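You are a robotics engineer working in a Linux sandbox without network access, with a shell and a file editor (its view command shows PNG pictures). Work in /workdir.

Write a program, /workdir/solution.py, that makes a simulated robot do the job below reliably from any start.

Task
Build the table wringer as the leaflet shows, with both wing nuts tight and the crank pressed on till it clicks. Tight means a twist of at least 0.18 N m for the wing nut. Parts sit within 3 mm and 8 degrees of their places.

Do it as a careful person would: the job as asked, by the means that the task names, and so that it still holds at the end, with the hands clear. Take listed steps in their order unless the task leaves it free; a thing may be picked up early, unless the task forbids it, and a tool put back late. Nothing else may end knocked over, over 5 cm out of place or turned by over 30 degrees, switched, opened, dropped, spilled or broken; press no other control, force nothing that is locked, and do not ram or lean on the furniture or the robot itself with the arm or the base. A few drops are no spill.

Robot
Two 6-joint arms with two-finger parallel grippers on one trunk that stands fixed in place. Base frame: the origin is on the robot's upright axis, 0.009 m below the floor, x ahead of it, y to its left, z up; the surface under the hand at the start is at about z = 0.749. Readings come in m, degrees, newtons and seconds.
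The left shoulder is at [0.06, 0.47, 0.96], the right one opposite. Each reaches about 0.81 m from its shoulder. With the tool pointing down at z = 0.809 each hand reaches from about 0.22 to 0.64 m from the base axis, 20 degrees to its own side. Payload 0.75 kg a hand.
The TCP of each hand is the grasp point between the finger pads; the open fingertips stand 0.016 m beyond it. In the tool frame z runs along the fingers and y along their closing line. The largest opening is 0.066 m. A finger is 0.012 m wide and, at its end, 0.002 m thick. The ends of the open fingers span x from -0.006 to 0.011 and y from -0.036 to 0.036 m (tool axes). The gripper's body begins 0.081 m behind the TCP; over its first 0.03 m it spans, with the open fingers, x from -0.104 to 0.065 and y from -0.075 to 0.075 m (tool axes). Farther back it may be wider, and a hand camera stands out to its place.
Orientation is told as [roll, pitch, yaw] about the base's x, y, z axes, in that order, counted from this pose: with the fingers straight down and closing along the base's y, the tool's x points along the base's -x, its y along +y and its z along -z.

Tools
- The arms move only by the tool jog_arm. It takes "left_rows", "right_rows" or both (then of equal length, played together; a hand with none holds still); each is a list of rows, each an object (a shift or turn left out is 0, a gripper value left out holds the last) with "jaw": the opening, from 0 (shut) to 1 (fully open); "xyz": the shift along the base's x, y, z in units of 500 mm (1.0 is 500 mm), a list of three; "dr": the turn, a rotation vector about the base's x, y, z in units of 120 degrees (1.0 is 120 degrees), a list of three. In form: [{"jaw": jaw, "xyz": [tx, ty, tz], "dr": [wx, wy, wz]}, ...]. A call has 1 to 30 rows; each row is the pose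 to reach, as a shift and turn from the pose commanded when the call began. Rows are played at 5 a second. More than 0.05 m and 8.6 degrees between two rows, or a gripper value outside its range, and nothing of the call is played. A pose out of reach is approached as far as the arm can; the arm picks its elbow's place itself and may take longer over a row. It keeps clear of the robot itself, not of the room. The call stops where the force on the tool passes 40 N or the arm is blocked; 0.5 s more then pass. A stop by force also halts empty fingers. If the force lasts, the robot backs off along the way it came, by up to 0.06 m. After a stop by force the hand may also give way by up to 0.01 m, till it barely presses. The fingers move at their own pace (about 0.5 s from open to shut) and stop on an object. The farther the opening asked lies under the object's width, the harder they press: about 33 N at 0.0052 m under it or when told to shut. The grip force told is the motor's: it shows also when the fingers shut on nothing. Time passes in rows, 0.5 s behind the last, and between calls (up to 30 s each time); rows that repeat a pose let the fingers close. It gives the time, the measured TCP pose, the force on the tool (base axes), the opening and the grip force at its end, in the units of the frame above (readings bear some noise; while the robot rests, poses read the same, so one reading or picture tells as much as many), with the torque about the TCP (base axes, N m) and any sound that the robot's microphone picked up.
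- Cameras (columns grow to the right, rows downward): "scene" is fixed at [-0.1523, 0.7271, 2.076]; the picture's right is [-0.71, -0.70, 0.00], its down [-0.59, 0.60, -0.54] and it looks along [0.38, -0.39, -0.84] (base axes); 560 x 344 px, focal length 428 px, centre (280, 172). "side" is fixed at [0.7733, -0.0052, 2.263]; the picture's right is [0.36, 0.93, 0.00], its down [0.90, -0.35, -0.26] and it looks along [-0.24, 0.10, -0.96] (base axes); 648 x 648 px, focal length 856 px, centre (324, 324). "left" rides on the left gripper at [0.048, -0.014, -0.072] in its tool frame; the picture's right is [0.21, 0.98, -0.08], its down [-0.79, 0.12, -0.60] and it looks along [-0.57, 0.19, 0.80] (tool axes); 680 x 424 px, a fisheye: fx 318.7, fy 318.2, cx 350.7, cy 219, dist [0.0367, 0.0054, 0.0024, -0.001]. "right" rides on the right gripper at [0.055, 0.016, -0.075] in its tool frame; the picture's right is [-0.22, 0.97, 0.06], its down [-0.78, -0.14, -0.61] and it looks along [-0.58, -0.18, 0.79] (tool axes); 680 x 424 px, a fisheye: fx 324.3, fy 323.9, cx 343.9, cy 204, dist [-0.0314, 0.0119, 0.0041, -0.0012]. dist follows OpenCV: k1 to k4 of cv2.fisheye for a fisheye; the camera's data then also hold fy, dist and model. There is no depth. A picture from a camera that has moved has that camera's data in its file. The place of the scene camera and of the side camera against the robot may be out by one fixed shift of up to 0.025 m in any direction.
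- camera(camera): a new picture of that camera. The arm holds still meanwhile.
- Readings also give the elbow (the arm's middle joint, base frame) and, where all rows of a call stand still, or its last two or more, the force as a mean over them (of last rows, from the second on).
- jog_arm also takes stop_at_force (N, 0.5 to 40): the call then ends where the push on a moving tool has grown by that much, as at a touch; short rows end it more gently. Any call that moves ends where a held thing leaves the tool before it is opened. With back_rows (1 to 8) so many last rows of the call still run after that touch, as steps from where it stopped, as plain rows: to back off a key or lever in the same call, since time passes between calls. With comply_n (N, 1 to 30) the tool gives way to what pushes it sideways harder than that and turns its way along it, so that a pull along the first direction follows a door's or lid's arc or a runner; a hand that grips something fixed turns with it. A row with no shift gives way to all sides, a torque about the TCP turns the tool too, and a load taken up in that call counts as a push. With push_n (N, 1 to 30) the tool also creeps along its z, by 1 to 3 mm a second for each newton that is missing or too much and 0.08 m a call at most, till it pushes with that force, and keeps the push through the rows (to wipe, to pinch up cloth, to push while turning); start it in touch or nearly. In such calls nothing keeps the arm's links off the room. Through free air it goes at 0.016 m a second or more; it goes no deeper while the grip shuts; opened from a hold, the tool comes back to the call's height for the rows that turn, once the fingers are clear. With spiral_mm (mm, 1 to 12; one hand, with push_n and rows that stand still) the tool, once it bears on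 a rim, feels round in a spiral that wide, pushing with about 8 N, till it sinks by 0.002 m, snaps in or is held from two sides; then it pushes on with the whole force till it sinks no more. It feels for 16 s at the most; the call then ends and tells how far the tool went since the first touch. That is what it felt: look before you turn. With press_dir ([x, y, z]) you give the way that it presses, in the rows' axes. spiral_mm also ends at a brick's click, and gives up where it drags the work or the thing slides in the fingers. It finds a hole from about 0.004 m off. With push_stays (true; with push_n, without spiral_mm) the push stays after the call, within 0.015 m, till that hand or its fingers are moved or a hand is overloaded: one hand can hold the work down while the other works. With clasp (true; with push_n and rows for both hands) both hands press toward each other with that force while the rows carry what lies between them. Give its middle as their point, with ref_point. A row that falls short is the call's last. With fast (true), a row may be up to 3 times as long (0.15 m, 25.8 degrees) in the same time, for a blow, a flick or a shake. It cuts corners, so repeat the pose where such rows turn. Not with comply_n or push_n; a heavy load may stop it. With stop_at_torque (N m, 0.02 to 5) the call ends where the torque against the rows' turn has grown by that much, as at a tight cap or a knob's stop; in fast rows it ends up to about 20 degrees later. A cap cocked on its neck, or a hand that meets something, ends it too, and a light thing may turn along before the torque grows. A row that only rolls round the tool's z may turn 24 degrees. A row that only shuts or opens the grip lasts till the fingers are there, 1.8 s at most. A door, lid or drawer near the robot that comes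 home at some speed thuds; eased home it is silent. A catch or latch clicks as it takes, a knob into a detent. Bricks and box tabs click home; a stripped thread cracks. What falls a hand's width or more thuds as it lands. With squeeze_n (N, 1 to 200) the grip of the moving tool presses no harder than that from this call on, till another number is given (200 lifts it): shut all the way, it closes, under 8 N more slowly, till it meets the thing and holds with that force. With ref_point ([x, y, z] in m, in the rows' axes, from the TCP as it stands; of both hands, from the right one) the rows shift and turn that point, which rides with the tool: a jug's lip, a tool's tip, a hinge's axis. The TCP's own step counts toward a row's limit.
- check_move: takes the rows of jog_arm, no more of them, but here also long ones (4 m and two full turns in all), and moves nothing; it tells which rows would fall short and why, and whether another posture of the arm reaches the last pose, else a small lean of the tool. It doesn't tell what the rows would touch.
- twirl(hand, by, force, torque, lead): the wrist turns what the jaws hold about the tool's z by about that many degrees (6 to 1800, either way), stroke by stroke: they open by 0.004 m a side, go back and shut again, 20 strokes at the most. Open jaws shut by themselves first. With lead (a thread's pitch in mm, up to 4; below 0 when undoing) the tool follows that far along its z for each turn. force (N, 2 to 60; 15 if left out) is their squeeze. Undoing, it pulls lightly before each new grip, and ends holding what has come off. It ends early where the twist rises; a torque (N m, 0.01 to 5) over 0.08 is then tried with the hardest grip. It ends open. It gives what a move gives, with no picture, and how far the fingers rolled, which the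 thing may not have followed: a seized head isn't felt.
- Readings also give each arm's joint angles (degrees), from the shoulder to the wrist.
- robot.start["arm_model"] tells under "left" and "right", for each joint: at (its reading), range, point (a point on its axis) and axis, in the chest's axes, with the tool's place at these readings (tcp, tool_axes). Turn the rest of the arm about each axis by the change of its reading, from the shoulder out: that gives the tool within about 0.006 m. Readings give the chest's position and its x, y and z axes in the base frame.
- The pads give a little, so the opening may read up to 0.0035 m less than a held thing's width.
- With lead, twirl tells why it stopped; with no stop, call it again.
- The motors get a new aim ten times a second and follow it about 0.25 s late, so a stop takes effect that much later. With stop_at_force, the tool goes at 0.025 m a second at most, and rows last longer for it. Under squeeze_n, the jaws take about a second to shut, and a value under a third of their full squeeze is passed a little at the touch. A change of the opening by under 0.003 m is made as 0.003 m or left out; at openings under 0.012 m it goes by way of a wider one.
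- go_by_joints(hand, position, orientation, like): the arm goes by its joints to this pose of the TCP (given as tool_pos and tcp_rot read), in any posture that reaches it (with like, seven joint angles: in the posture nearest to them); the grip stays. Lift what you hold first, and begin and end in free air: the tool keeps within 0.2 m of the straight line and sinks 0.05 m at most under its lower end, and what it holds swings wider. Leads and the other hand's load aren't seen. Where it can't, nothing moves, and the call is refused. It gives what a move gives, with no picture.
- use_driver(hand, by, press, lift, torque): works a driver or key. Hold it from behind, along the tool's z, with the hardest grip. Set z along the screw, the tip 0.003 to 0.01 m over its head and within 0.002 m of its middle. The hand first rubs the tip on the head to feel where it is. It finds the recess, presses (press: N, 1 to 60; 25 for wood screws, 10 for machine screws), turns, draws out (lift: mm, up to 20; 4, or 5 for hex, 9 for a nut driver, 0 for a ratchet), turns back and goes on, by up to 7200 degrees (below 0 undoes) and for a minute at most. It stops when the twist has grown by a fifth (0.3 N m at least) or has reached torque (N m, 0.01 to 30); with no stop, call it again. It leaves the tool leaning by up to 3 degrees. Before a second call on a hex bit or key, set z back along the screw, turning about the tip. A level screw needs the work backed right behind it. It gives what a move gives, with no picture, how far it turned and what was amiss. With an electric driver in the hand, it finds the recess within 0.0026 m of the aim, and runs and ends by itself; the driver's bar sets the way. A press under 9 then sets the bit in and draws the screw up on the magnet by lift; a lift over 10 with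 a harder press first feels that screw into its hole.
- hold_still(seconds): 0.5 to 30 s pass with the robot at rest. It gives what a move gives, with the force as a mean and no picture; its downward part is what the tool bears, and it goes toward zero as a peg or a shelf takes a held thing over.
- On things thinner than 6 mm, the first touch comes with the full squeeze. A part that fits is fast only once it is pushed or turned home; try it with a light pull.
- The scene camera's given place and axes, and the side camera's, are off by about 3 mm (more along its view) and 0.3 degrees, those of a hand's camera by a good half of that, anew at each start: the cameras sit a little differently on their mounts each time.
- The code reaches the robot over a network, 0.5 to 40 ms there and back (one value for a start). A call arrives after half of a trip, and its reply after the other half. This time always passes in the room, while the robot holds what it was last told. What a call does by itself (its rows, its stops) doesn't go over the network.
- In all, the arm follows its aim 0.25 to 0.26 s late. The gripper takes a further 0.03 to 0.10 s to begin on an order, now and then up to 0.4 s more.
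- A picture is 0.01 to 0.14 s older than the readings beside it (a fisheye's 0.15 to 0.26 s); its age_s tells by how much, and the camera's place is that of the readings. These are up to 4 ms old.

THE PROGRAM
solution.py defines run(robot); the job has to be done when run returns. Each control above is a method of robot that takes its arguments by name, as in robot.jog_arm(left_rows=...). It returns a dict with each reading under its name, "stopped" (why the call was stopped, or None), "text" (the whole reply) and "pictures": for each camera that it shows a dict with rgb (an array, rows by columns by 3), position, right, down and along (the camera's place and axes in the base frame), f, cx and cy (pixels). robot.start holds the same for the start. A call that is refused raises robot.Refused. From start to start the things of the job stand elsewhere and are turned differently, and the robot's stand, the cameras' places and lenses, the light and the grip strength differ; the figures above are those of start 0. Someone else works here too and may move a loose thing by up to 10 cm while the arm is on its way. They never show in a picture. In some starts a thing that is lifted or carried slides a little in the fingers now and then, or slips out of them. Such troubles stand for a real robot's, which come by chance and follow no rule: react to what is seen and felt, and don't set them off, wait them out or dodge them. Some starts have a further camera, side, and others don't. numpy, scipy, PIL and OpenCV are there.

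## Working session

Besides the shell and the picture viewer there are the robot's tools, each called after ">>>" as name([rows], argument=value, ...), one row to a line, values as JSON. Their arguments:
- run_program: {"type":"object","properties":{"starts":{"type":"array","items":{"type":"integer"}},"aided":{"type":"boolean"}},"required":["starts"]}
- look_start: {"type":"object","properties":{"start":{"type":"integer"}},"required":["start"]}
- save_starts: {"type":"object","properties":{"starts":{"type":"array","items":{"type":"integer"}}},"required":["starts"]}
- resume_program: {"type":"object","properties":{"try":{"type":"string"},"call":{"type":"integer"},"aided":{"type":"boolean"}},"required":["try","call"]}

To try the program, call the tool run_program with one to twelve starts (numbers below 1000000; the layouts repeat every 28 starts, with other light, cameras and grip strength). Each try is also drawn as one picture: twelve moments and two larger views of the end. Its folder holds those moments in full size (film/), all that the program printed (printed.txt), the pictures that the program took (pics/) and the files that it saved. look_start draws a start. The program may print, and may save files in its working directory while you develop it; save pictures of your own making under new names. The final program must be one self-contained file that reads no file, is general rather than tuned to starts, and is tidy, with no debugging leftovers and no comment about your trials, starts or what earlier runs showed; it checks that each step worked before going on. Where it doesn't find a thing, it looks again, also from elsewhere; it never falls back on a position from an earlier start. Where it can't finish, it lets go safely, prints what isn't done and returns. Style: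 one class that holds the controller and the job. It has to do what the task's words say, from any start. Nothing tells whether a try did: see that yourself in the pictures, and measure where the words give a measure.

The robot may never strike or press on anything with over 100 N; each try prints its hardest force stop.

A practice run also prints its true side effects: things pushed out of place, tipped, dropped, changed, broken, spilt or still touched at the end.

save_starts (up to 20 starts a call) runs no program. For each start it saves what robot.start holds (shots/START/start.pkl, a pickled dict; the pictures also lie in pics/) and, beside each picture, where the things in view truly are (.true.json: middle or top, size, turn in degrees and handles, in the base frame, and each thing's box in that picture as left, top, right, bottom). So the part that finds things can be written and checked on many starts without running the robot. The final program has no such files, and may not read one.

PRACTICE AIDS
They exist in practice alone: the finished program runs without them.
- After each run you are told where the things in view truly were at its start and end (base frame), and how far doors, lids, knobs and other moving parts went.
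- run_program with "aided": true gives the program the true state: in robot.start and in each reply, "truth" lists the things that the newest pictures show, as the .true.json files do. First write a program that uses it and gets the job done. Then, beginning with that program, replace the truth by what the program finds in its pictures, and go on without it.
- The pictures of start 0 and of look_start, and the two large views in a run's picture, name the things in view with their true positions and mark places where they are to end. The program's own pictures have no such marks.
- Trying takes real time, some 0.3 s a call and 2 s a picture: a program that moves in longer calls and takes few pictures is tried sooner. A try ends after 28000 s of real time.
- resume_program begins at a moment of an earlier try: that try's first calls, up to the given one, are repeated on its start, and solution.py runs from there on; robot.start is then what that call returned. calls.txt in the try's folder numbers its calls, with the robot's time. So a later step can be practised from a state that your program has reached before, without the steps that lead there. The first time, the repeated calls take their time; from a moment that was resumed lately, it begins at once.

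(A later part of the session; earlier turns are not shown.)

```bash
cd /workdir; wc -l src/*; cat src/h_look.py
```

```text
   148 src/a_geom.py
   144 src/b_shape.py
   244 src/c_parts.py
   133 src/d_arm.py
   251 src/e_see.py
   247 src/f_find.py
   375 src/f_plan.py
   100 src/f_tow.py
   204 src/g_move.py
   381 src/h_look.py
    76 src/i_plan.py
   368 src/j_handle.py
   241 src/k_fasten.py
   119 src/l_job.py
     4 src/m_run.py
  3035 total

    # ------------------------------------------------------------ looking

    def snap(self, arm):
        """Takes a picture once the arm is at rest; the camera's place tells where it has got to."""
        time.sleep(0.25)
        picture = self.robot.camera(camera=arm.name)["pictures"][arm.name]
        lens, camera = camera_of(picture)
        arm.joints = postures(arm.name, camera @ inv(arm.mount))
        arm.tool = biased(arm.name, arm.bias, arm.joints)
        return Record(hand=arm.name, lens=lens, joints=arm.joints, rgb=picture["rgb"], width=arm.width)

    def develop(self, view):
        arm = self.arms[view.hand]
        view.mount, view.blurred = arm.lens_shift @ arm.mount, {}
        view.pose = biased(arm.name, arm.bias, view.joints) @ view.mount
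        view.light = blur((view.rgb / np.float32(255)) ** 2.2, 0.7)
        view.odds = paint_odds(view.rgb, arm.tint)
        view.clear = clear_field(view.lens, view.rgb.shape[:2], view.mount, view.width)
        return view

    def look(self, arm):
        return self.develop(self.snap(arm))

    def tune_camera(self, arm, views):
        """Learns a camera's colour cast, and its true place from the open fingers in its view."""
        arm.tint = table_tint([view.rgb for view in views])
        for view in views[:4]:
            self.develop(view)
            view.pose, view.clear = view.mount, np.ones_like(view.clear)
        prior = expect(shape(finger_solids(views[0].width / MM), 1.0), SAME, (2, 2, 2, 0.1, 0.1, 0.1))
        arm.lens_shift = shift(*-fit(views[:4], prior, (), hunt(views[0], prior)).pose[:3, 3])

    def survey(self):
        """Views of the whole table from high up."""
        views = []
        for arm in self.arms.values():
            taken = []
            for outlook in OUTLOOKS:
                self.go_aloft(arm, outlook)
                taken.append(self.snap(arm))
            self.go_aloft(arm, PARKED)
            if arm.tint is None:
                self.tune_camera(arm, taken)
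            views += map(self.develop, taken)
        return views

    def inspect(self, spot, distance=0.2, ignoring=(), away_from=(), hands=HANDS):
        """A view of a spot from about a distance, from elsewhere than the given views.

        The more setbacks a step has met, the more the choice of the viewpoint varies.
        """
        ground, blocking, options = self.ground(), self.bodies(*ignoring), []
        way, slope, roll, far = np.reshape(np.meshgrid(
            np.arange(0, 360, 30), (12, 32, 52), np.arange(0, 360, 45), (1, 1.35, 1.8)), (4, -1))
        cameras = shift(*spot) @ rz(way) @ ry(slope) @ shift(z=distance * far) @ DOWN @ rz(roll)
        eyes = cameras[:, :3, 3]
        hidden = sum(cast_all([(form, shift(*-spot - aside) @ pose) for form, pose in blocking],
                              unit(eyes - spot))[0] < 1 for aside in SPOT_CORNERS)
        again = sum(np.exp(-8 * norm(unit(eyes - spot) - unit(view.pose[:3, 3] - spot)) ** 2)
                    for view in away_from)
        poorness = 4 * far + 2 * hidden + 6 * again + np.abs(slope - 25) / 20
        poorness += np.random.default_rng(self.setbacks).uniform(0, min(self.setbacks // 2, 3), len(eyes))
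        for arm in (self.arms[hand] for hand in hands):
            tools = cameras @ rx(-12) @ inv(arm.mount)
            clear = headroom(ground, apply_each(tools, finger_points(OPEN)))[:, 3] > 0.015
            cost = (effort(arm, tools, OPEN, ground, 0) + poorness
                    + np.where(clear, norm(solve(arm, tools) - arm.joints) / 60, np.inf))
            options.append((cost.min() + 2 * (arm is not self.busy), arm, tools[cost.argmin()]))
        cost, arm, tool = min(options, key=lambda option: option[0])
        if np.isinf(cost):
            raise Setback("no camera can get to see it")
        self.travel(arm, tool, OPEN)
        return self.look(arm)

    def sight(self, view, kind, pose, anchor, reaches=(6, 3, 2)):
        """A list with the sighting of a thing on the table, if the view shows it well."""
        prior = expect(kind.form, pose, (25, 25, 25, 4, 4, 4), view.pose, view.pose[:3, 3])
        found = fit([view], prior, reaches=reaches)
        self.trace("sight", view, Record(kind=kind, pose=pose), found) if kind.name == "crank" else 0
        if found.score < 0.33 or found.count < 600 * kind.form.radius:
            return []
        seen = inv(view.pose) @ found.pose @ inv(lie_of(kind, pose))
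        seen[:3, 3] /= self.scale
        play = np.diag(np.repeat([MM, np.radians(0.2)], 3) ** 2)
        if kind.name == "crank":   # it tells a place, but hardly a direction
            swing = np.hstack([np.cross(seen[:3, 3], np.eye(3)), np.eye(3)]) * np.radians(6)
            play += swing.T @ swing
        weights = np.linalg.inv(np.linalg.cholesky(np.linalg.inv(found.firmness) + play))
        return [Record(hand=view.hand, joints=view.joints, mount=view.mount, seen=seen, weights=weights,
                       name=kind.name, anchor=anchor, pose=found.pose, worth=found.score ** 3 * found.count)]

    def recalibrate(self, views=()):
        start = [*self.arms["left"].bias, *self.arms["right"].bias, self.table / MM, self.scale * 100]
        x, self.frame.pose = adjust(self.sightings, start)
        self.arms["left"].bias, self.arms["right"].bias = x[:22].reshape(2, 11)
        self.table, self.scale = x[22] * MM, x[23] / 100
        for view in views:
            view.pose = biased(view.hand, self.arms[view.hand].bias, view.joints) @ view.mount

    def find_frame(self, views):
        """Finds the frame in the survey, and with it the kit's scale and the table's height."""
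        self.frame = Record(kind=make_kinds(1.0)["frame"])
        spots = grid(0.015, self.table).reshape(-1, 3)
        rough = []
        for view in views:
            guess = sweep([view], self.frame.kind.form, np.eye(4), spots, range(0, 180, 10), 1)[0]
            if guess.score > 0.4:
                rough += self.sight(view, self.frame.kind, guess.pose, None, (25, 15, 10, 6, 3, 2))
        if not rough:
            raise Setback("the frame is nowhere to be seen")
        anchor = level(max(rough, key=lambda item: item.worth).pose, self.table)
        for item in rough:
            item.anchor = anchor
            if item.pose[:3, 0] @ anchor[:3, 0] < 0:
                item.seen, item.pose = item.seen @ rz(180), item.pose @ rz(180)
        self.sightings = [item for item in rough if norm(gap(item.pose, anchor) * [3, 3, 3, 1, 1, 1]) < 0.35]
        self.recalibrate(views)
        for _ in range(2):
            self.frame.kind = make_kinds(self.scale)["frame"]
            self.sight_frame(views)

    def sight_frame(self, views):
        """Fits the frame to each view anew, and calibrates the arms on that."""
        kind, pose = self.frame.kind, self.frame.pose
        self.sightings = [item for item in self.sightings if item.name != "frame"]
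        for view in views:
            prior = expect(kind.form, pose, (4, 4, 4, 1.2, 1.2, 0.8), view.pose, view.pose[:3, 3])
            self.sightings += self.sight(view, kind, stepped(prior, hunt(view, prior)), pose)
        self.recalibrate(views)

    def bodies(self, *without):
        return [(thing.kind.form, thing.pose) for thing in self.things
                if thing.pose is not None and not any(thing is other for other in without)]

    def named(self, name):
        return [thing for thing in self.things if thing.kind.name == name]

    def search_large(self, views, thing, lies=1):
        """The finds of a large thing in the views, the likeliest first."""
        kind, grey, others = self.kinds[thing.kind.name], self.named("grey roller")[0], self.bodies(thing)
        spots = grid(np.clip(kind.form.radius / 12, 0.005, 0.015), self.table)
        spots, yaws, sizes = spots[within(spots, self.plot, 0)], np.arange(0, kind.period, 5), [kind]
        room = 0.012
        if kind.name in ("crank", "bar") and thing.last_seen is not None:
            room, views = -0.015, [Record(**vars(view)) for view in views]
            for view in views:   # it may lean on the frame, which has the same paint
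                view.clear = bare_field(view, self.plot, self.table + DECK, others)
            if berth(thing.last_seen, corners_of(self.frame)) < 0.15:
                kind.wobble = (3, 7, 7)
        for other in self.things:
            if other is not thing and other.pose is not None and other.kind.name != "rest":
                spots = spots[berth(spots, corners_of(other)) > room]
        if kind.name == "cream roller":   # its long end is told apart later
            sizes = [Record(**{**vars(kind), "form": shape(roller_solids("cream", 156), self.scale, 4)})]
        if kind.name == "cream roller" and thing.last_seen is None:   # it shares the grey one's rest
            beside = [(x, side * y, 0) for x in (-8, 0, 8) for y in range(56, 113, 4) for side in SIDES]
            spots = apply(level(grey.pose, self.table), np.array(beside) * self.scale * MM)
            yaws = heading(grey.pose[:3, 0]) + np.arange(-24, 25, 2)
        if kind.name == "leaflet":
            spots, yaws = spots[spots[:, 0] > self.plot[0, 3]], np.arange(-110, -69, 5)
            sizes = [make_kinds(scale)["leaflet"] for scale in (0.92, 0.98, 1.04)]
        finds = [found for size in sizes for lie in size.lies[:lies]
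                 for found in find_large(views, size, lie, spots, yaws, others)]
        return sorted(finds, key=lambda found: -found.score)

    def below(self, point):
        """The spot under a point: on the table, or else on the frame's base or in its pan."""
        return np.append(point[:2], self.table + DECK * (berth(point, corners_of(self.frame)) < 0))

    def search_small(self, views, lies=1, height=0.0):
        """Looks closely at the busiest spots at a height until no small part is missing."""
        small = [thing for thing in self.things if thing.kind.small and not thing.placed]
        kinds, close = list({thing.kind.name: thing.kind for thing in small}.values()), []
        if all(thing.pose is not None for thing in small):
            return
        spots = busy_spots(views, grid(0.005, self.table + height), self.plot, self.bodies())
        spots = spots[berth(spots, corners_of(self.frame)) < (0 if height else np.inf)]
        spots = spots[np.min([norm((spots - place)[:, :2]) for place in SHOULDER.values()], 0) < 0.76]
        spots = list(spots[:4 + 2 * sum(thing.pose is None for thing in small)])
        while spots and any(thing.pose is None for thing in small):
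            spot = spots.pop(0)
            if any(berth(spot, corners_of(t)) < 0.006 for t in small if t.pose is not None):
                continue
            showing = [view for view in close if norm(view.pose[:3, 3] - spot) < 0.27
                       and unhidden(view, spot + 2.5 * SPOT_CORNERS, self.bodies(*small))[1].all()]
            close.append(showing[-1] if showing else self.inspect(spot))
            finds = identify(close[-1], kinds, lies, spot, self.bodies())[:1]
            if finds and 0.085 < finds[0].score < 0.17:
                close.append(self.inspect(spot, 0.15, away_from=close[-1:]))
                finds += identify(close[-1], kinds, lies, spot, self.bodies())[:1]
            for found in sorted(finds, key=lambda found: -found.score)[:1]:
                same = [thing for thing in small if thing.kind is found.kind]
                away = [0 if t.pose is None else norm(middle(t) - middle(found)) for t in same]
                if np.mean([f.score for f in finds]) > 0.125 and min(away, default=1) < 0.13:
                    same[np.argmin(away)].pose = found.pose

    def tell_ends(self, thing, views, trust=0.0):
        """Settles which way round a long thing lies; tells whether that is as it was thought to."""
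        kind, others = thing.kind, self.bodies(thing)
        views = best_views(views, kind.form, thing.pose, others, 6)
        shown = sum((marks_shown(view, kind, thing.pose, others) for view in views), np.zeros((2, 2)))
        for end in (*SIDES, *SIDES, None):
            lead = np.subtract(*shown[0] / (shown[1] + 5))
            if end is None or shown[1].min() > 20 and abs(lead) > 0.2:
                break
            views.append(self.inspect(apply(thing.pose, [end * 0.14, 0, kind.marks.centre[2]]),
                                      ignoring=[thing], away_from=views[-2:]))
            shown += marks_shown(views[-1], kind, thing.pose, others)
        self.trace("ends %.2f" % lead, None, thing, np.zeros(6))
        thing.pose = thing.pose @ rz(180 * (lead < -trust))
        return lead >= -trust

    def map_table(self):
        """Finds the frame, calibrates the arms on it, and finds the table and all else on it."""
        views = self.survey()
        self.find_frame(views)
        self.kinds = make_kinds(self.scale)
        self.capped_frame = shape(frame_solids() + bar_solids(POST_TOP), self.scale, 4)
        self.things = [self.frame]
        for kind in list(self.kinds.values())[1:]:
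            self.things += [Record(kind=kind, pose=None, last_seen=None, end=1, placed=False, seated=False,
                                   grudges=0, failures=0) for _ in range(kind.count)]
        self.plot = find_table(views, self.frame.pose[:3, 3], self.table)
        for arm in self.arms.values():
            arm.tint = tint_within([view for view in views if view.hand == arm.name], self.plot)
        views = [self.develop(view) for view in views]
        for name, least in (("leaflet", -1), ("bar", 0.65), ("grey roller", 0.65), ("cream roller", 0.4),
                            ("pan", 0.65), ("crank", 0.65)):
            thing = self.named(name)[0]
            for found in self.search_large(views, thing)[:1]:
                if found.score > least:
                    thing.kind, thing.pose = (found if name == "leaflet" else thing).kind, found.pose
                else:
                    self.confirm_large(views, thing)
            if thing.pose is None and "roller" in name:
                raise Setback(f"the {name} is nowhere to be seen")
            if name == "cream roller":
                grey = level(self.named("grey roller")[0].pose, self.table)
                aside = np.copysign(36 * self.scale * MM, (inv(grey) @ thing.pose)[1, 3])
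                self.named("rest")[0].pose = grey @ shift(y=aside)
        for drum in find_clutter(views, grid(0.01, self.table), self.plot, self.bodies()):
            if all(berth(middle(drum), apply(pose, form.corners)) > 0.04 for form, pose in self.bodies()):
                self.things.append(drum)
        self.study_crank(views)
        for lies in (1, 2):
            self.search_small(views, lies)
        for thing in self.things:
            if thing.pose is not None and thing.kind.marks:
                self.tell_ends(thing, views)
        return True

    def study_crank(self, survey):
        """Calibrates the right arm, which may be far from the frame, by looking round the crank."""
        crank, views = self.named("crank")[0], []
        if crank.pose is None:
            return
        kind, others, lie = crank.kind, self.bodies(crank), lie_of(crank.kind, crank.pose)
        anchor, spots = level(crank.pose @ inv(lie), self.table), grid(0.005, self.table)
        spots, yaws = spots[norm(spots - anchor[:3, 3]) < 0.05], heading(anchor[:3, 0]) + np.arange(-9, 10, 3)
        with suppress(Setback):
            for _ in range(7):
                views.append(self.inspect(middle(crank), 0.2, [crank], views, ["right"]))
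                finds = find_large(views[-1:], kind, lie, spots, yaws, others)
                for found in sorted(finds, key=lambda found: -found.score)[:1]:
                    self.sightings[:0] = self.sight(views[-1], kind, found.pose, anchor)
        self.recalibrate(survey)
        self.sight_frame(survey)
        views = [self.develop(view) for view in views[-2:]] or survey
        for found in find_large(views, kind, lie, spots, yaws, others)[:1]:
            crank.pose = found.pose

    def confirm_large(self, views, thing):
        """Looks more closely at the places where the views may show a large thing."""
        for guess in self.search_large(views, thing, 2)[:4]:
            view = self.inspect(middle(guess), 0.2 + thing.kind.form.radius / 2)
            for found in self.search_large([view], thing, 2)[:1]:
                if found.score > 0.6:
                    slid = track_along(view, found.kind, found.pose, self.bodies(thing))
                    thing.pose = (slid if "roller" in thing.kind.name else found).pose
                    return [view]
        return []

    def search_again(self, thing):
        """Looks for a lost part in its seat, round its last place, and then all over the table."""
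        views, places = [], [thing.last_seen] * 2 * (thing.last_seen is not None)
        outside = berth(places[0], corners_of(self.frame)) if places else np.inf
        if outside < 0 and not self.swept and thing.kind.name != "wing nut":
            thing.pose = self.frame.pose @ seat_of(thing.kind.name, thing.end, self.scale)
            with suppress(Setback):
                self.seat_error(thing)
                thing.placed = True
                return
            thing.pose = None
        if outside < 0.1:
            places += [apply(self.frame.pose, [0.07 * x, 0.015 * y, DECK]) for x in SIDES for y in SIDES]
        for place in (*places, None):
            views = self.survey() if place is None else [self.inspect(place, 0.3, away_from=views)]
            if thing.kind.small:
                for height in (0, DECK) if outside < 0.1 else (0,):
                    self.search_small(views, 4, height)
            else:
                views += self.confirm_large(views, thing)
            if thing.pose is not None:
                if thing.kind.marks:
                    self.tell_ends(thing, views)
                return
        raise Setback("it is nowhere to be seen")

    def lose(self, thing):
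        thing.last_seen, thing.pose = self.below(middle(thing)), None
        thing.grudges, thing.placed = 0, False

    def see_lying(self, view, thing):
        """Updates where a part lies from a view close over it; tells how well it shows."""
        kind, others = thing.kind, self.bodies(thing)
        if kind.small:
            finds = [track(view, lying(kind, thing.pose, 4, 7), others, 600)]
            spot = self.below(middle(thing))
            for guess in identify(view, [kind], 4 if finds[0].score < 0.22 else 1, spot, others)[:1]:
                if norm(gap(nearest_twin(kind, guess.pose, finds[0].pose), finds[0].pose)) > 0.004:
                    finds.append(fit([view], lying(kind, guess.pose, 2, 4), others, reaches=(3, 2)))
            found = max(finds, key=lambda f: merit(f) * (6 + max(f.pose[2, :3] @ thing.pose[2, :3], 0)))
        else:
            found = track_along(view, kind, thing.pose, others)
        self.trace("lying", view, thing, found)
        if found.score < 0.14 * kind.clarity or found.weakest < 0.08 * kind.clarity:
            self.lose(thing)
            raise Setback("it is not where it was")
        thing.pose = nearest_twin(kind, found.pose, thing.pose)
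        return found.score

    def see_frame(self, view, millimetres=3, degrees=1):
        """Where the frame is for the arm that took a view, with that arm's small errors."""
        bar = [thing for thing in self.named("bar") if thing.seated]
        form = self.capped_frame if bar else self.frame.kind.form
        prior = expect(form, self.frame.pose, (millimetres, millimetres, 2, 0.5, 0.5, degrees))
        found = track(view, prior, self.bodies(self.frame, *bar), 300 if millimetres < 4 else 1500)
        self.trace("frame", view, self.frame, found)
        strayed = norm(gap(found.pose, self.frame.pose) * [1, 1, 0, 0, 0, 0.1]) > 0.008
        if found.score < 0.15 and found.count > 40 or strayed and millimetres < 4 and view.hand == "left":
            self.frame_astray = True
            raise Setback("the frame is not where it was")
        return found.pose

    def find_frame_again(self):
        """Looks for the frame from farther off; the parts that are in it have moved along."""
        frame, views, spots = self.frame, [], grid(0.01, self.table)
        wringer = [frame, *(thing for thing in self.things if thing.kind.name in STAGES and thing.placed)]
        spots, others = spots[norm(spots - frame.pose[:3, 3]) < 0.16], self.bodies(*wringer)
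        yaws = heading(frame.pose[:3, 0]) + np.arange(-60, 61, 5)
        for _ in range(3):
            views.append(self.inspect(middle(frame), 0.3, wringer, views, ["left"]))
            finds = find_large(views[-1:], frame.kind, SAME, spots, yaws, others)
            finds = [track(views[-1], lying(frame.kind, guess.pose, 6, 2), others)
                     for guess in (frame, *finds)]
            found = max(finds, key=lambda found: found.score)
            self.trace("again", views[-1], frame, found)
            if found.score > 0.22:
                motion, self.frame_astray = level(found.pose, self.table) @ inv(frame.pose), False
                for thing in wringer:
                    thing.pose = motion @ thing.pose
                return
        raise Setback("the frame is nowhere to be seen")

    def see_load(self, arm, view):
        """Updates how a part sits in the fingers, where it may have slid."""
        thing, tips = arm.load, arm.tool @ TIP
        slack = np.array([2.5, 0.5, 2.5, 4 if thing.kind.name in ("pan", "crank") else 1.2,
                          6 if thing.kind.small else 3, 1.5])
        slips = (-0.009, 0, 0.009)
        if thing.kind.name in ("pan", "bar") and abs(arm.hold[0, 0]) > 0.7:   # its ends hardly show
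            slack[0], slips = 0.3, (0,)
        priors = [expect(thing.kind.form, arm.tool @ shift(x) @ arm.hold, slack * more, tips, tips[:3, 3])
                  for x, more in ((0, 1), *((x, (1.3, 1, 2, 1, 1.5, 1)) for x in slips))]
        finds = [track(view, prior, self.bodies(thing), 800) for prior in priors]
        found = max(finds, key=lambda found: merit(found) * (1 + 0.25 * (found is finds[0])))
        self.trace("load", view, thing, found)
        if found.score < 0.13 * thing.kind.clarity:
            raise Setback("it has slipped in the fingers")
        thing.pose, arm.hold = found.pose, inv(arm.tool) @ found.pose
```

```bash
cd /workdir; cat src/f_find.py
```

```text
# ---------------------------------------------------------------- finding things on the table

TABLE_SIZE = np.array([0.7, 1.395])


def lying(kind, pose, millimetres, degrees):
    """A prior for a thing that lies about at a pose."""
    along = pose[:3, 0] if abs(pose[2, 0]) < 0.7 else pose[:3, 2]
    return expect(kind.form, pose, (millimetres, millimetres, *kind.wobble, degrees),
                  rz(heading(along)))


def track_along(view, kind, pose, others):
    """Tracks a large thing that lies about at a pose, but may be far off along its length."""
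    finds = [track(view, lying(kind, pose, 7, 3), others, 600)]
    if finds[0].weakest < 0.6 * finds[0].score:
        finds += [track(view, lying(kind, pose @ shift(side * x * MM), 7, 3), others, 400)
                  for x in (15, 30, 45, 60) for side in SIDES]
    return max(finds, key=lambda found: merit(found) * (1 + 0.15 * (found is finds[0])))


def lie_of(kind, pose):
    return max(kind.lies, key=lambda lie: lie[2, :3] @ pose[2, :3])


def nearest_twin(kind, pose, former):
    twins = pose @ kind.twins
    return twins[(twins[:, :3, :3] * former[:3, :3]).sum((1, 2)).argmax()]


def find_large(views, kind, lie, spots, yaws, others):
    """Poses among the spots in which a large thing shows by both its paints and its edges."""
    finds = []
    for guess in sweep(views, kind.form, lie, spots, yaws, 3):
        near = best_views(views, kind.form, guess.pose, others, 3)
        if near:
            pose = track(near[0], lying(kind, guess.pose, 10, 2.5), others).pose
            found = fit(near, lying(kind, pose, 10, 2.5), others, reaches=(10, 6, 4))
            finds.append(Record(kind=kind, pose=found.pose, score=guess.score + found.score))
    return finds


def marks_shown(view, kind, pose, others):
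    """How much of a thing's marks a view shows, and could show, as it lies and end for end."""
    pose, shown = fit([view], lying(kind, pose, 4, 1), others).pose, np.zeros((2, 2))
    slides = np.mgrid[-2:3, -2:3].reshape(2, -1, 1).transpose(1, 2, 0)
    for i, turned in enumerate((pose, pose @ rz(180))):
        edge = edges_in(view, kind.marks, turned, [(kind.form, turned), *others], 1.5)
        if len(edge.pixels) > 5:
            shown[:, i] = support(view, edge, edge.pixels + slides, 1.2).sum(1).max(), len(edge.pixels)
    return shown


def mosaic(views, spots, others=()):
    """The logarithm of the colours at spots of the table's plane, and where any view shows them."""
    total = weights = 0.0
    for view in views:
        pixels, shown = unhidden(view, spots, others)
        weight = (shown / norm(spots - view.pose[:3, 3]) ** 6)[..., None]
        total, weights = total + weight * sample(view.rgb, pixels), weights + weight
    return np.log(total / (weights + 1e-9) + 8).astype(np.float32), weights[..., 0] > 0


def find_table(views, centre, height):
    """The table's rectangle, by its straight edges round a spot near its middle."""
    step, halves = 0.005, np.array([110, 200])
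    cells = np.dstack(np.mgrid[-halves[0]:halves[0] + 1, -halves[1]:halves[1] + 1])
    plan, shown = mosaic(views, np.insert(centre[:2] + cells * step, 2, height, 2))
    shown = cv2.erode(np.float32(shown & (plan[..., 1] > 3.9)), np.ones((5, 5)))
    plan = blur(plan, 1) @ np.float32([[3, 0, 0], [-3, -3, 1], [0, 3, 0]])
    best = Record(score=-1)
    for yaw in np.arange(-12, 12.1, 0.5):
        pixels = (cells @ rz(yaw)[:2, :2].T + halves)[..., ::-1]
        image, weight = sample(plan, pixels), sample(shown, pixels)[..., None]
        score, offset = 0, []
        for axis, size in enumerate(np.round(TABLE_SIZE / step).astype(int)):
            slope = np.moveaxis(np.gradient(image, axis=axis) * weight, axis, 0)[:, 60:-60]
            lines = norm(np.median(slope, 1)) ** 0.7
            pairs = lines[size:] + lines[:-size]
            score += pairs.max()
            offset.append((pairs.argmax() + size / 2 - halves[axis]) * step)
        if score > best.score:
            best = Record(score=score, pose=shift(*centre[:2], height) @ rz(yaw) @ shift(*offset))
    return best.pose


def within(points, plot, margin=0.035):
    """Tells which points lie over the table, whose middle is at plot."""
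    return (np.abs(apply(inv(plot), points)[..., :2]) < TABLE_SIZE / 2 - margin).all(-1)


def tint_within(views, plot):
    """The middling colour of the table in a camera's views."""
    spots, found = grid(0.02, plot[2, 3]), []
    spots = spots[within(spots, plot)]
    for view in views:
        pixels, shown = unhidden(view, spots[norm(spots - view.pose[:3, 3]) < 0.6], ())
        found.append(sample(colours(view.rgb), pixels)[shown > 0])
    found = np.vstack(found)
    return np.median(found[norm((found - np.median(found, 0)) * [3, 3, 1]) < 0.5], 0)


def find_clutter(views, spots, plot, others):
    """Things on the table that are not of the kit, each taken for a tall drum."""
    plan, shown = mosaic(views, spots, others)
    shown &= within(spots, plot @ shift(0.04), -0.03)
    covered = np.uint8(shown & (plan[..., 0] < np.median(plan[shown][:, 0]) - 0.6))
    rims = cv2.findContours(covered, cv2.RETR_EXTERNAL, cv2.CHAIN_APPROX_SIMPLE)[0]
    cv2.drawContours(covered, rims, -1, 1, cv2.FILLED)
    depth, drums = cv2.distanceTransform(covered, cv2.DIST_L2, 5) * norm(spots[0, 1] - spots[0, 0]), []
    while depth.max() > 0.03:
        spot, radius = spots[np.unravel_index(depth.argmax(), depth.shape)], depth.max() + 0.005
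        form = shape([lathe((0, 0, 0), 2, [(0, radius / MM), (90, radius / MM)], "black")], 1.0, 10)
        kind = Record(name="clutter", form=form, small=False, marks=None)
        drums.append(Record(kind=kind, pose=shift(*spot)))
        depth[norm(spots - spot) < radius + 0.03] = 0
    return drums


def unhidden(view, points, others):
    """Pixels of points, and one for each that the view shows, else zero."""
    back = inv(view.pose)
    seen = apply(back, points)
    pixels = project(view.lens, seen)
    shown = sample(view.clear, pixels) > 0.9
    bodies = [(form, back @ pose) for form, pose in others]
    shown[shown] = cast_all(bodies, unit(seen[shown]))[0] > norm(seen[shown])
    return pixels, shown.astype(np.float32)


def bare_field(view, plot, plane, others):
    """One for each pixel that shows the table, or a level plane over it, past the other bodies."""
    height, width = view.clear.shape
    beams = rays(view.lens, np.dstack(np.meshgrid(np.arange(1.5, width, 4), np.arange(1.5, height, 4))))
    beams, eye = beams @ view.pose[:3, :3].T, view.pose[:3, 3]
    floor = eye + beams * (plane - eye[2]) / np.minimum(beams[..., 2:], -0.05)
    return cv2.resize(unhidden(view, floor, others)[1] * within(floor, plot, 0), (width, height))


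def busy_spots(views, spots, plot, others):
    """The spots of a grid that show edges running all ways, as small parts do; plainest first."""
    total, weights, plane = 0.0, 0.02, spots[0, 0, 2]
    for view in views:
        eye = view.pose[:3, 3]
        free = cv2.erode(bare_field(view, plot, plane, others), np.ones((7, 7))) > 0.9
        image = np.log(blur(view.rgb.astype(np.float32), 1) + 20)
        gy, gx = np.gradient(image, axis=(0, 1))
        gain = free / (norm(gx) ** 2 + norm(gy) ** 2 + 0.008)
        size = 0.011 * view.lens.fx / (eye[2] - plane + 0.05)
        xx, yy, xy = (blur((a * b).sum(2) * gain, size) for a, b in ((gx, gx), (gy, gy), (gx, gy)))
        pixels, shown = unhidden(view, spots + [0, 0, 0.01], others)
        weight = blur(shown, 1.5) ** 2 * (0.4 / norm(spots - eye)) ** 4
        total = total + weight * sample(xx + yy - np.hypot(xx - yy, 2 * xy), pixels)
        weights = weights + weight
    score = total / weights
    peaks = (score == cv2.dilate(score, np.ones((9, 9)))) & (score > 0.02)
    return spots[peaks][np.argsort(-score[peaks])]


def shading(form, pose, eye, beams):
    """Four layers that a shape's picture is made of: its top, itself, its shadow and the ground."""
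    beams, size = beams.reshape(-1, 3) @ pose[:3, :3], beams.shape[:2]
    far, higher = (cast(form, apply(inv(pose), eye + [0, 0, up]), beams)[0].reshape(size)
                   for up in (0, 1e-4))
    top, whole = (blur(np.float32(mask), 0.8) for mask in (higher > far + 0.9e-4, far < 9))
    return np.array([top, whole, blur(whole, 3) * (1 - whole), np.ones_like(whole)])


def resemblance(view, kind, lies, spot, others):
    """How much of what a view shows round a spot a small kind explains, in each lie and yaw."""
    size, slide, step = 38, 13, 1.7 * MM
    eye, centre, wide = view.pose[:3, 3], spot + [0, 0, 0.012], (size + 2 * slide,) * 2
    across = unit(np.cross(centre - eye, [1, 0, 0]))
    axes = np.array([across, np.cross(unit(centre - eye), across)]) * step
    beams = unit(centre + (np.dstack(np.indices(wide)) - (wide[0] - 1) / 2) @ axes - eye)
    pixels, weight = unhidden(view, eye + beams * (spot[2] - eye[2]) / beams[..., 2:], others)
    weight = cv2.erode(weight, np.ones((3, 3)))
    patch = np.moveaxis(sample(colours(view.rgb, 1.2), pixels) * [3, 3, 1], 2, 0)
    patch -= [blur(layer * weight, 16) / (blur(weight, 16) + 1e-6) for layer in patch]   # broad shadows

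    def slid(layers, images):
        sums = np.fft.irfft2(np.fft.rfft2(layers, wide).conj() * np.fft.rfft2(images * weight))
        return np.moveaxis(sums[..., :2 * slide + 1, :2 * slide + 1], (-2, -1), (0, 1))

    variance = slid(np.ones((size, size)), np.square(patch).sum(0)) + 0.004 * size ** 2
    finds, odds = [], odds_at(view, pixels, kind.form.paints[0])
    for lie in kind.lies[:lies]:
        period = kind.period if abs(lie[2, 2]) > 0.99 else 360
        for yaw in range(0, period * int((weight * odds).sum() > 15), 15):
            pose = shift(*spot) @ rz(yaw) @ lie
            layers = shading(kind.form, pose, eye, beams[slide:-slide, slide:-slide])
            shared = slid(layers[:, None], patch)
            factors = np.linalg.solve(slid(layers[:, None] * layers, 1) + np.eye(4), shared)
            score = ((factors * shared).sum((2, 3)) / variance
                     * np.sqrt(0.01 + np.abs(slid(layers[1], odds)) / layers[1].sum()))
            beam = centre + (np.array(divmod(score.argmax(), 2 * slide + 1)) - slide) @ axes - eye
            place = eye + beam * (centre[2] - eye[2]) / beam[2]
            finds.append(Record(kind=kind, lie=lie, pose=shift(*(place - centre)) @ pose, score=score.max()))
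    return sorted(finds, key=lambda found: -found.score)


def scan(view, form, poses, reach=0.014):
    """Slides a shape's outline, in each of some poses, over a view; gives the best places first."""
    eye, centre = view.pose[:3, 3], apply(poses[0], form.centre)
    slide, half = (int(view.lens.fx * size / norm(centre - eye)) for size in (reach, 1.2 * form.radius))
    origin = project(view.lens, apply(inv(view.pose), centre))
    patch = origin + np.dstack(np.indices((2 * (slide + half) + 1,) * 2)) - slide - half
    shown, finds = {}, []
    for pose in poses:
        edge, total = edges_in(view, form, pose, ()), np.zeros((2 * slide + 1,) * 2, np.float32)
        ways = np.round(np.degrees(np.arctan2(*edge.normals.T[::-1])) / 20) % 18 * 20
        corners = np.clip(edge.pixels - origin + half + 0.5, 0, 2 * half).astype(int)
        for (x, y), key in zip(corners, zip(ways, *edge.paints)):
            if key not in shown:
                point = Record(normals=rz(key[0])[None, :2, 0], paints=np.array(key[1:])[:, None])
                shown[key] = support(view, point, patch, 1.2)
            total += shown[key][x:x + len(total), y:y + len(total)]
        pixel = origin + divmod(total.argmax(), len(total)) - slide
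        beam = view.pose[:3, :3] @ rays(view.lens, pixel)
        place = eye + beam * (centre[2] - eye[2]) / beam[2]
        finds.append(Record(pose=shift(*place - centre) @ pose, score=total.max() / (len(ways) + 5)))
    return sorted(finds, key=lambda found: -found.score)


def identify(view, kinds, lies, spot, others):
    """The small things that may lie near a spot of a close view, the likeliest first."""
    guesses, finds = [], []
    for kind in kinds:
        near = resemblance(view, kind, lies, spot, others)
        if near and norm((middle(near[0]) - spot)[:2]) > 0.016:
            near = resemblance(view, kind, lies, np.append(middle(near[0])[:2], spot[2]), others)
        guesses += near
    least = 0.3 * max((guess.score for guess in guesses), default=0)
    for kind, lie in ((kind, lie) for kind in kinds for lie in kind.lies[:lies]):
        likely = [guess for guess in guesses if guess.lie is lie and guess.score > least]
        if not likely:
            continue
        yaws = np.arange(0, kind.period if abs(lie[2, 2]) > 0.99 else 360, 4)
        scanned = scan(view, kind.form, likely[0].pose @ inv(lie) @ rz(yaws) @ lie)
        fits = [track(view, lying(kind, guess.pose, 2.5, 7), others, 375) for guess in likely[:2]]
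        fits += [fit([view], lying(kind, guess.pose, 2, 4), others, reaches=(3, 2, 2))
                 for guess in scanned[:4]]
        weight = likely[0].score ** 0.5 * (1 if lie is kind.lies[0] or kind.name == "wing nut" else 0.8)
        finds += [Record(kind=kind, pose=found.pose, score=weight * merit(found) / 2) for found in fits]
    return sorted(finds, key=lambda found: -found.score)
```

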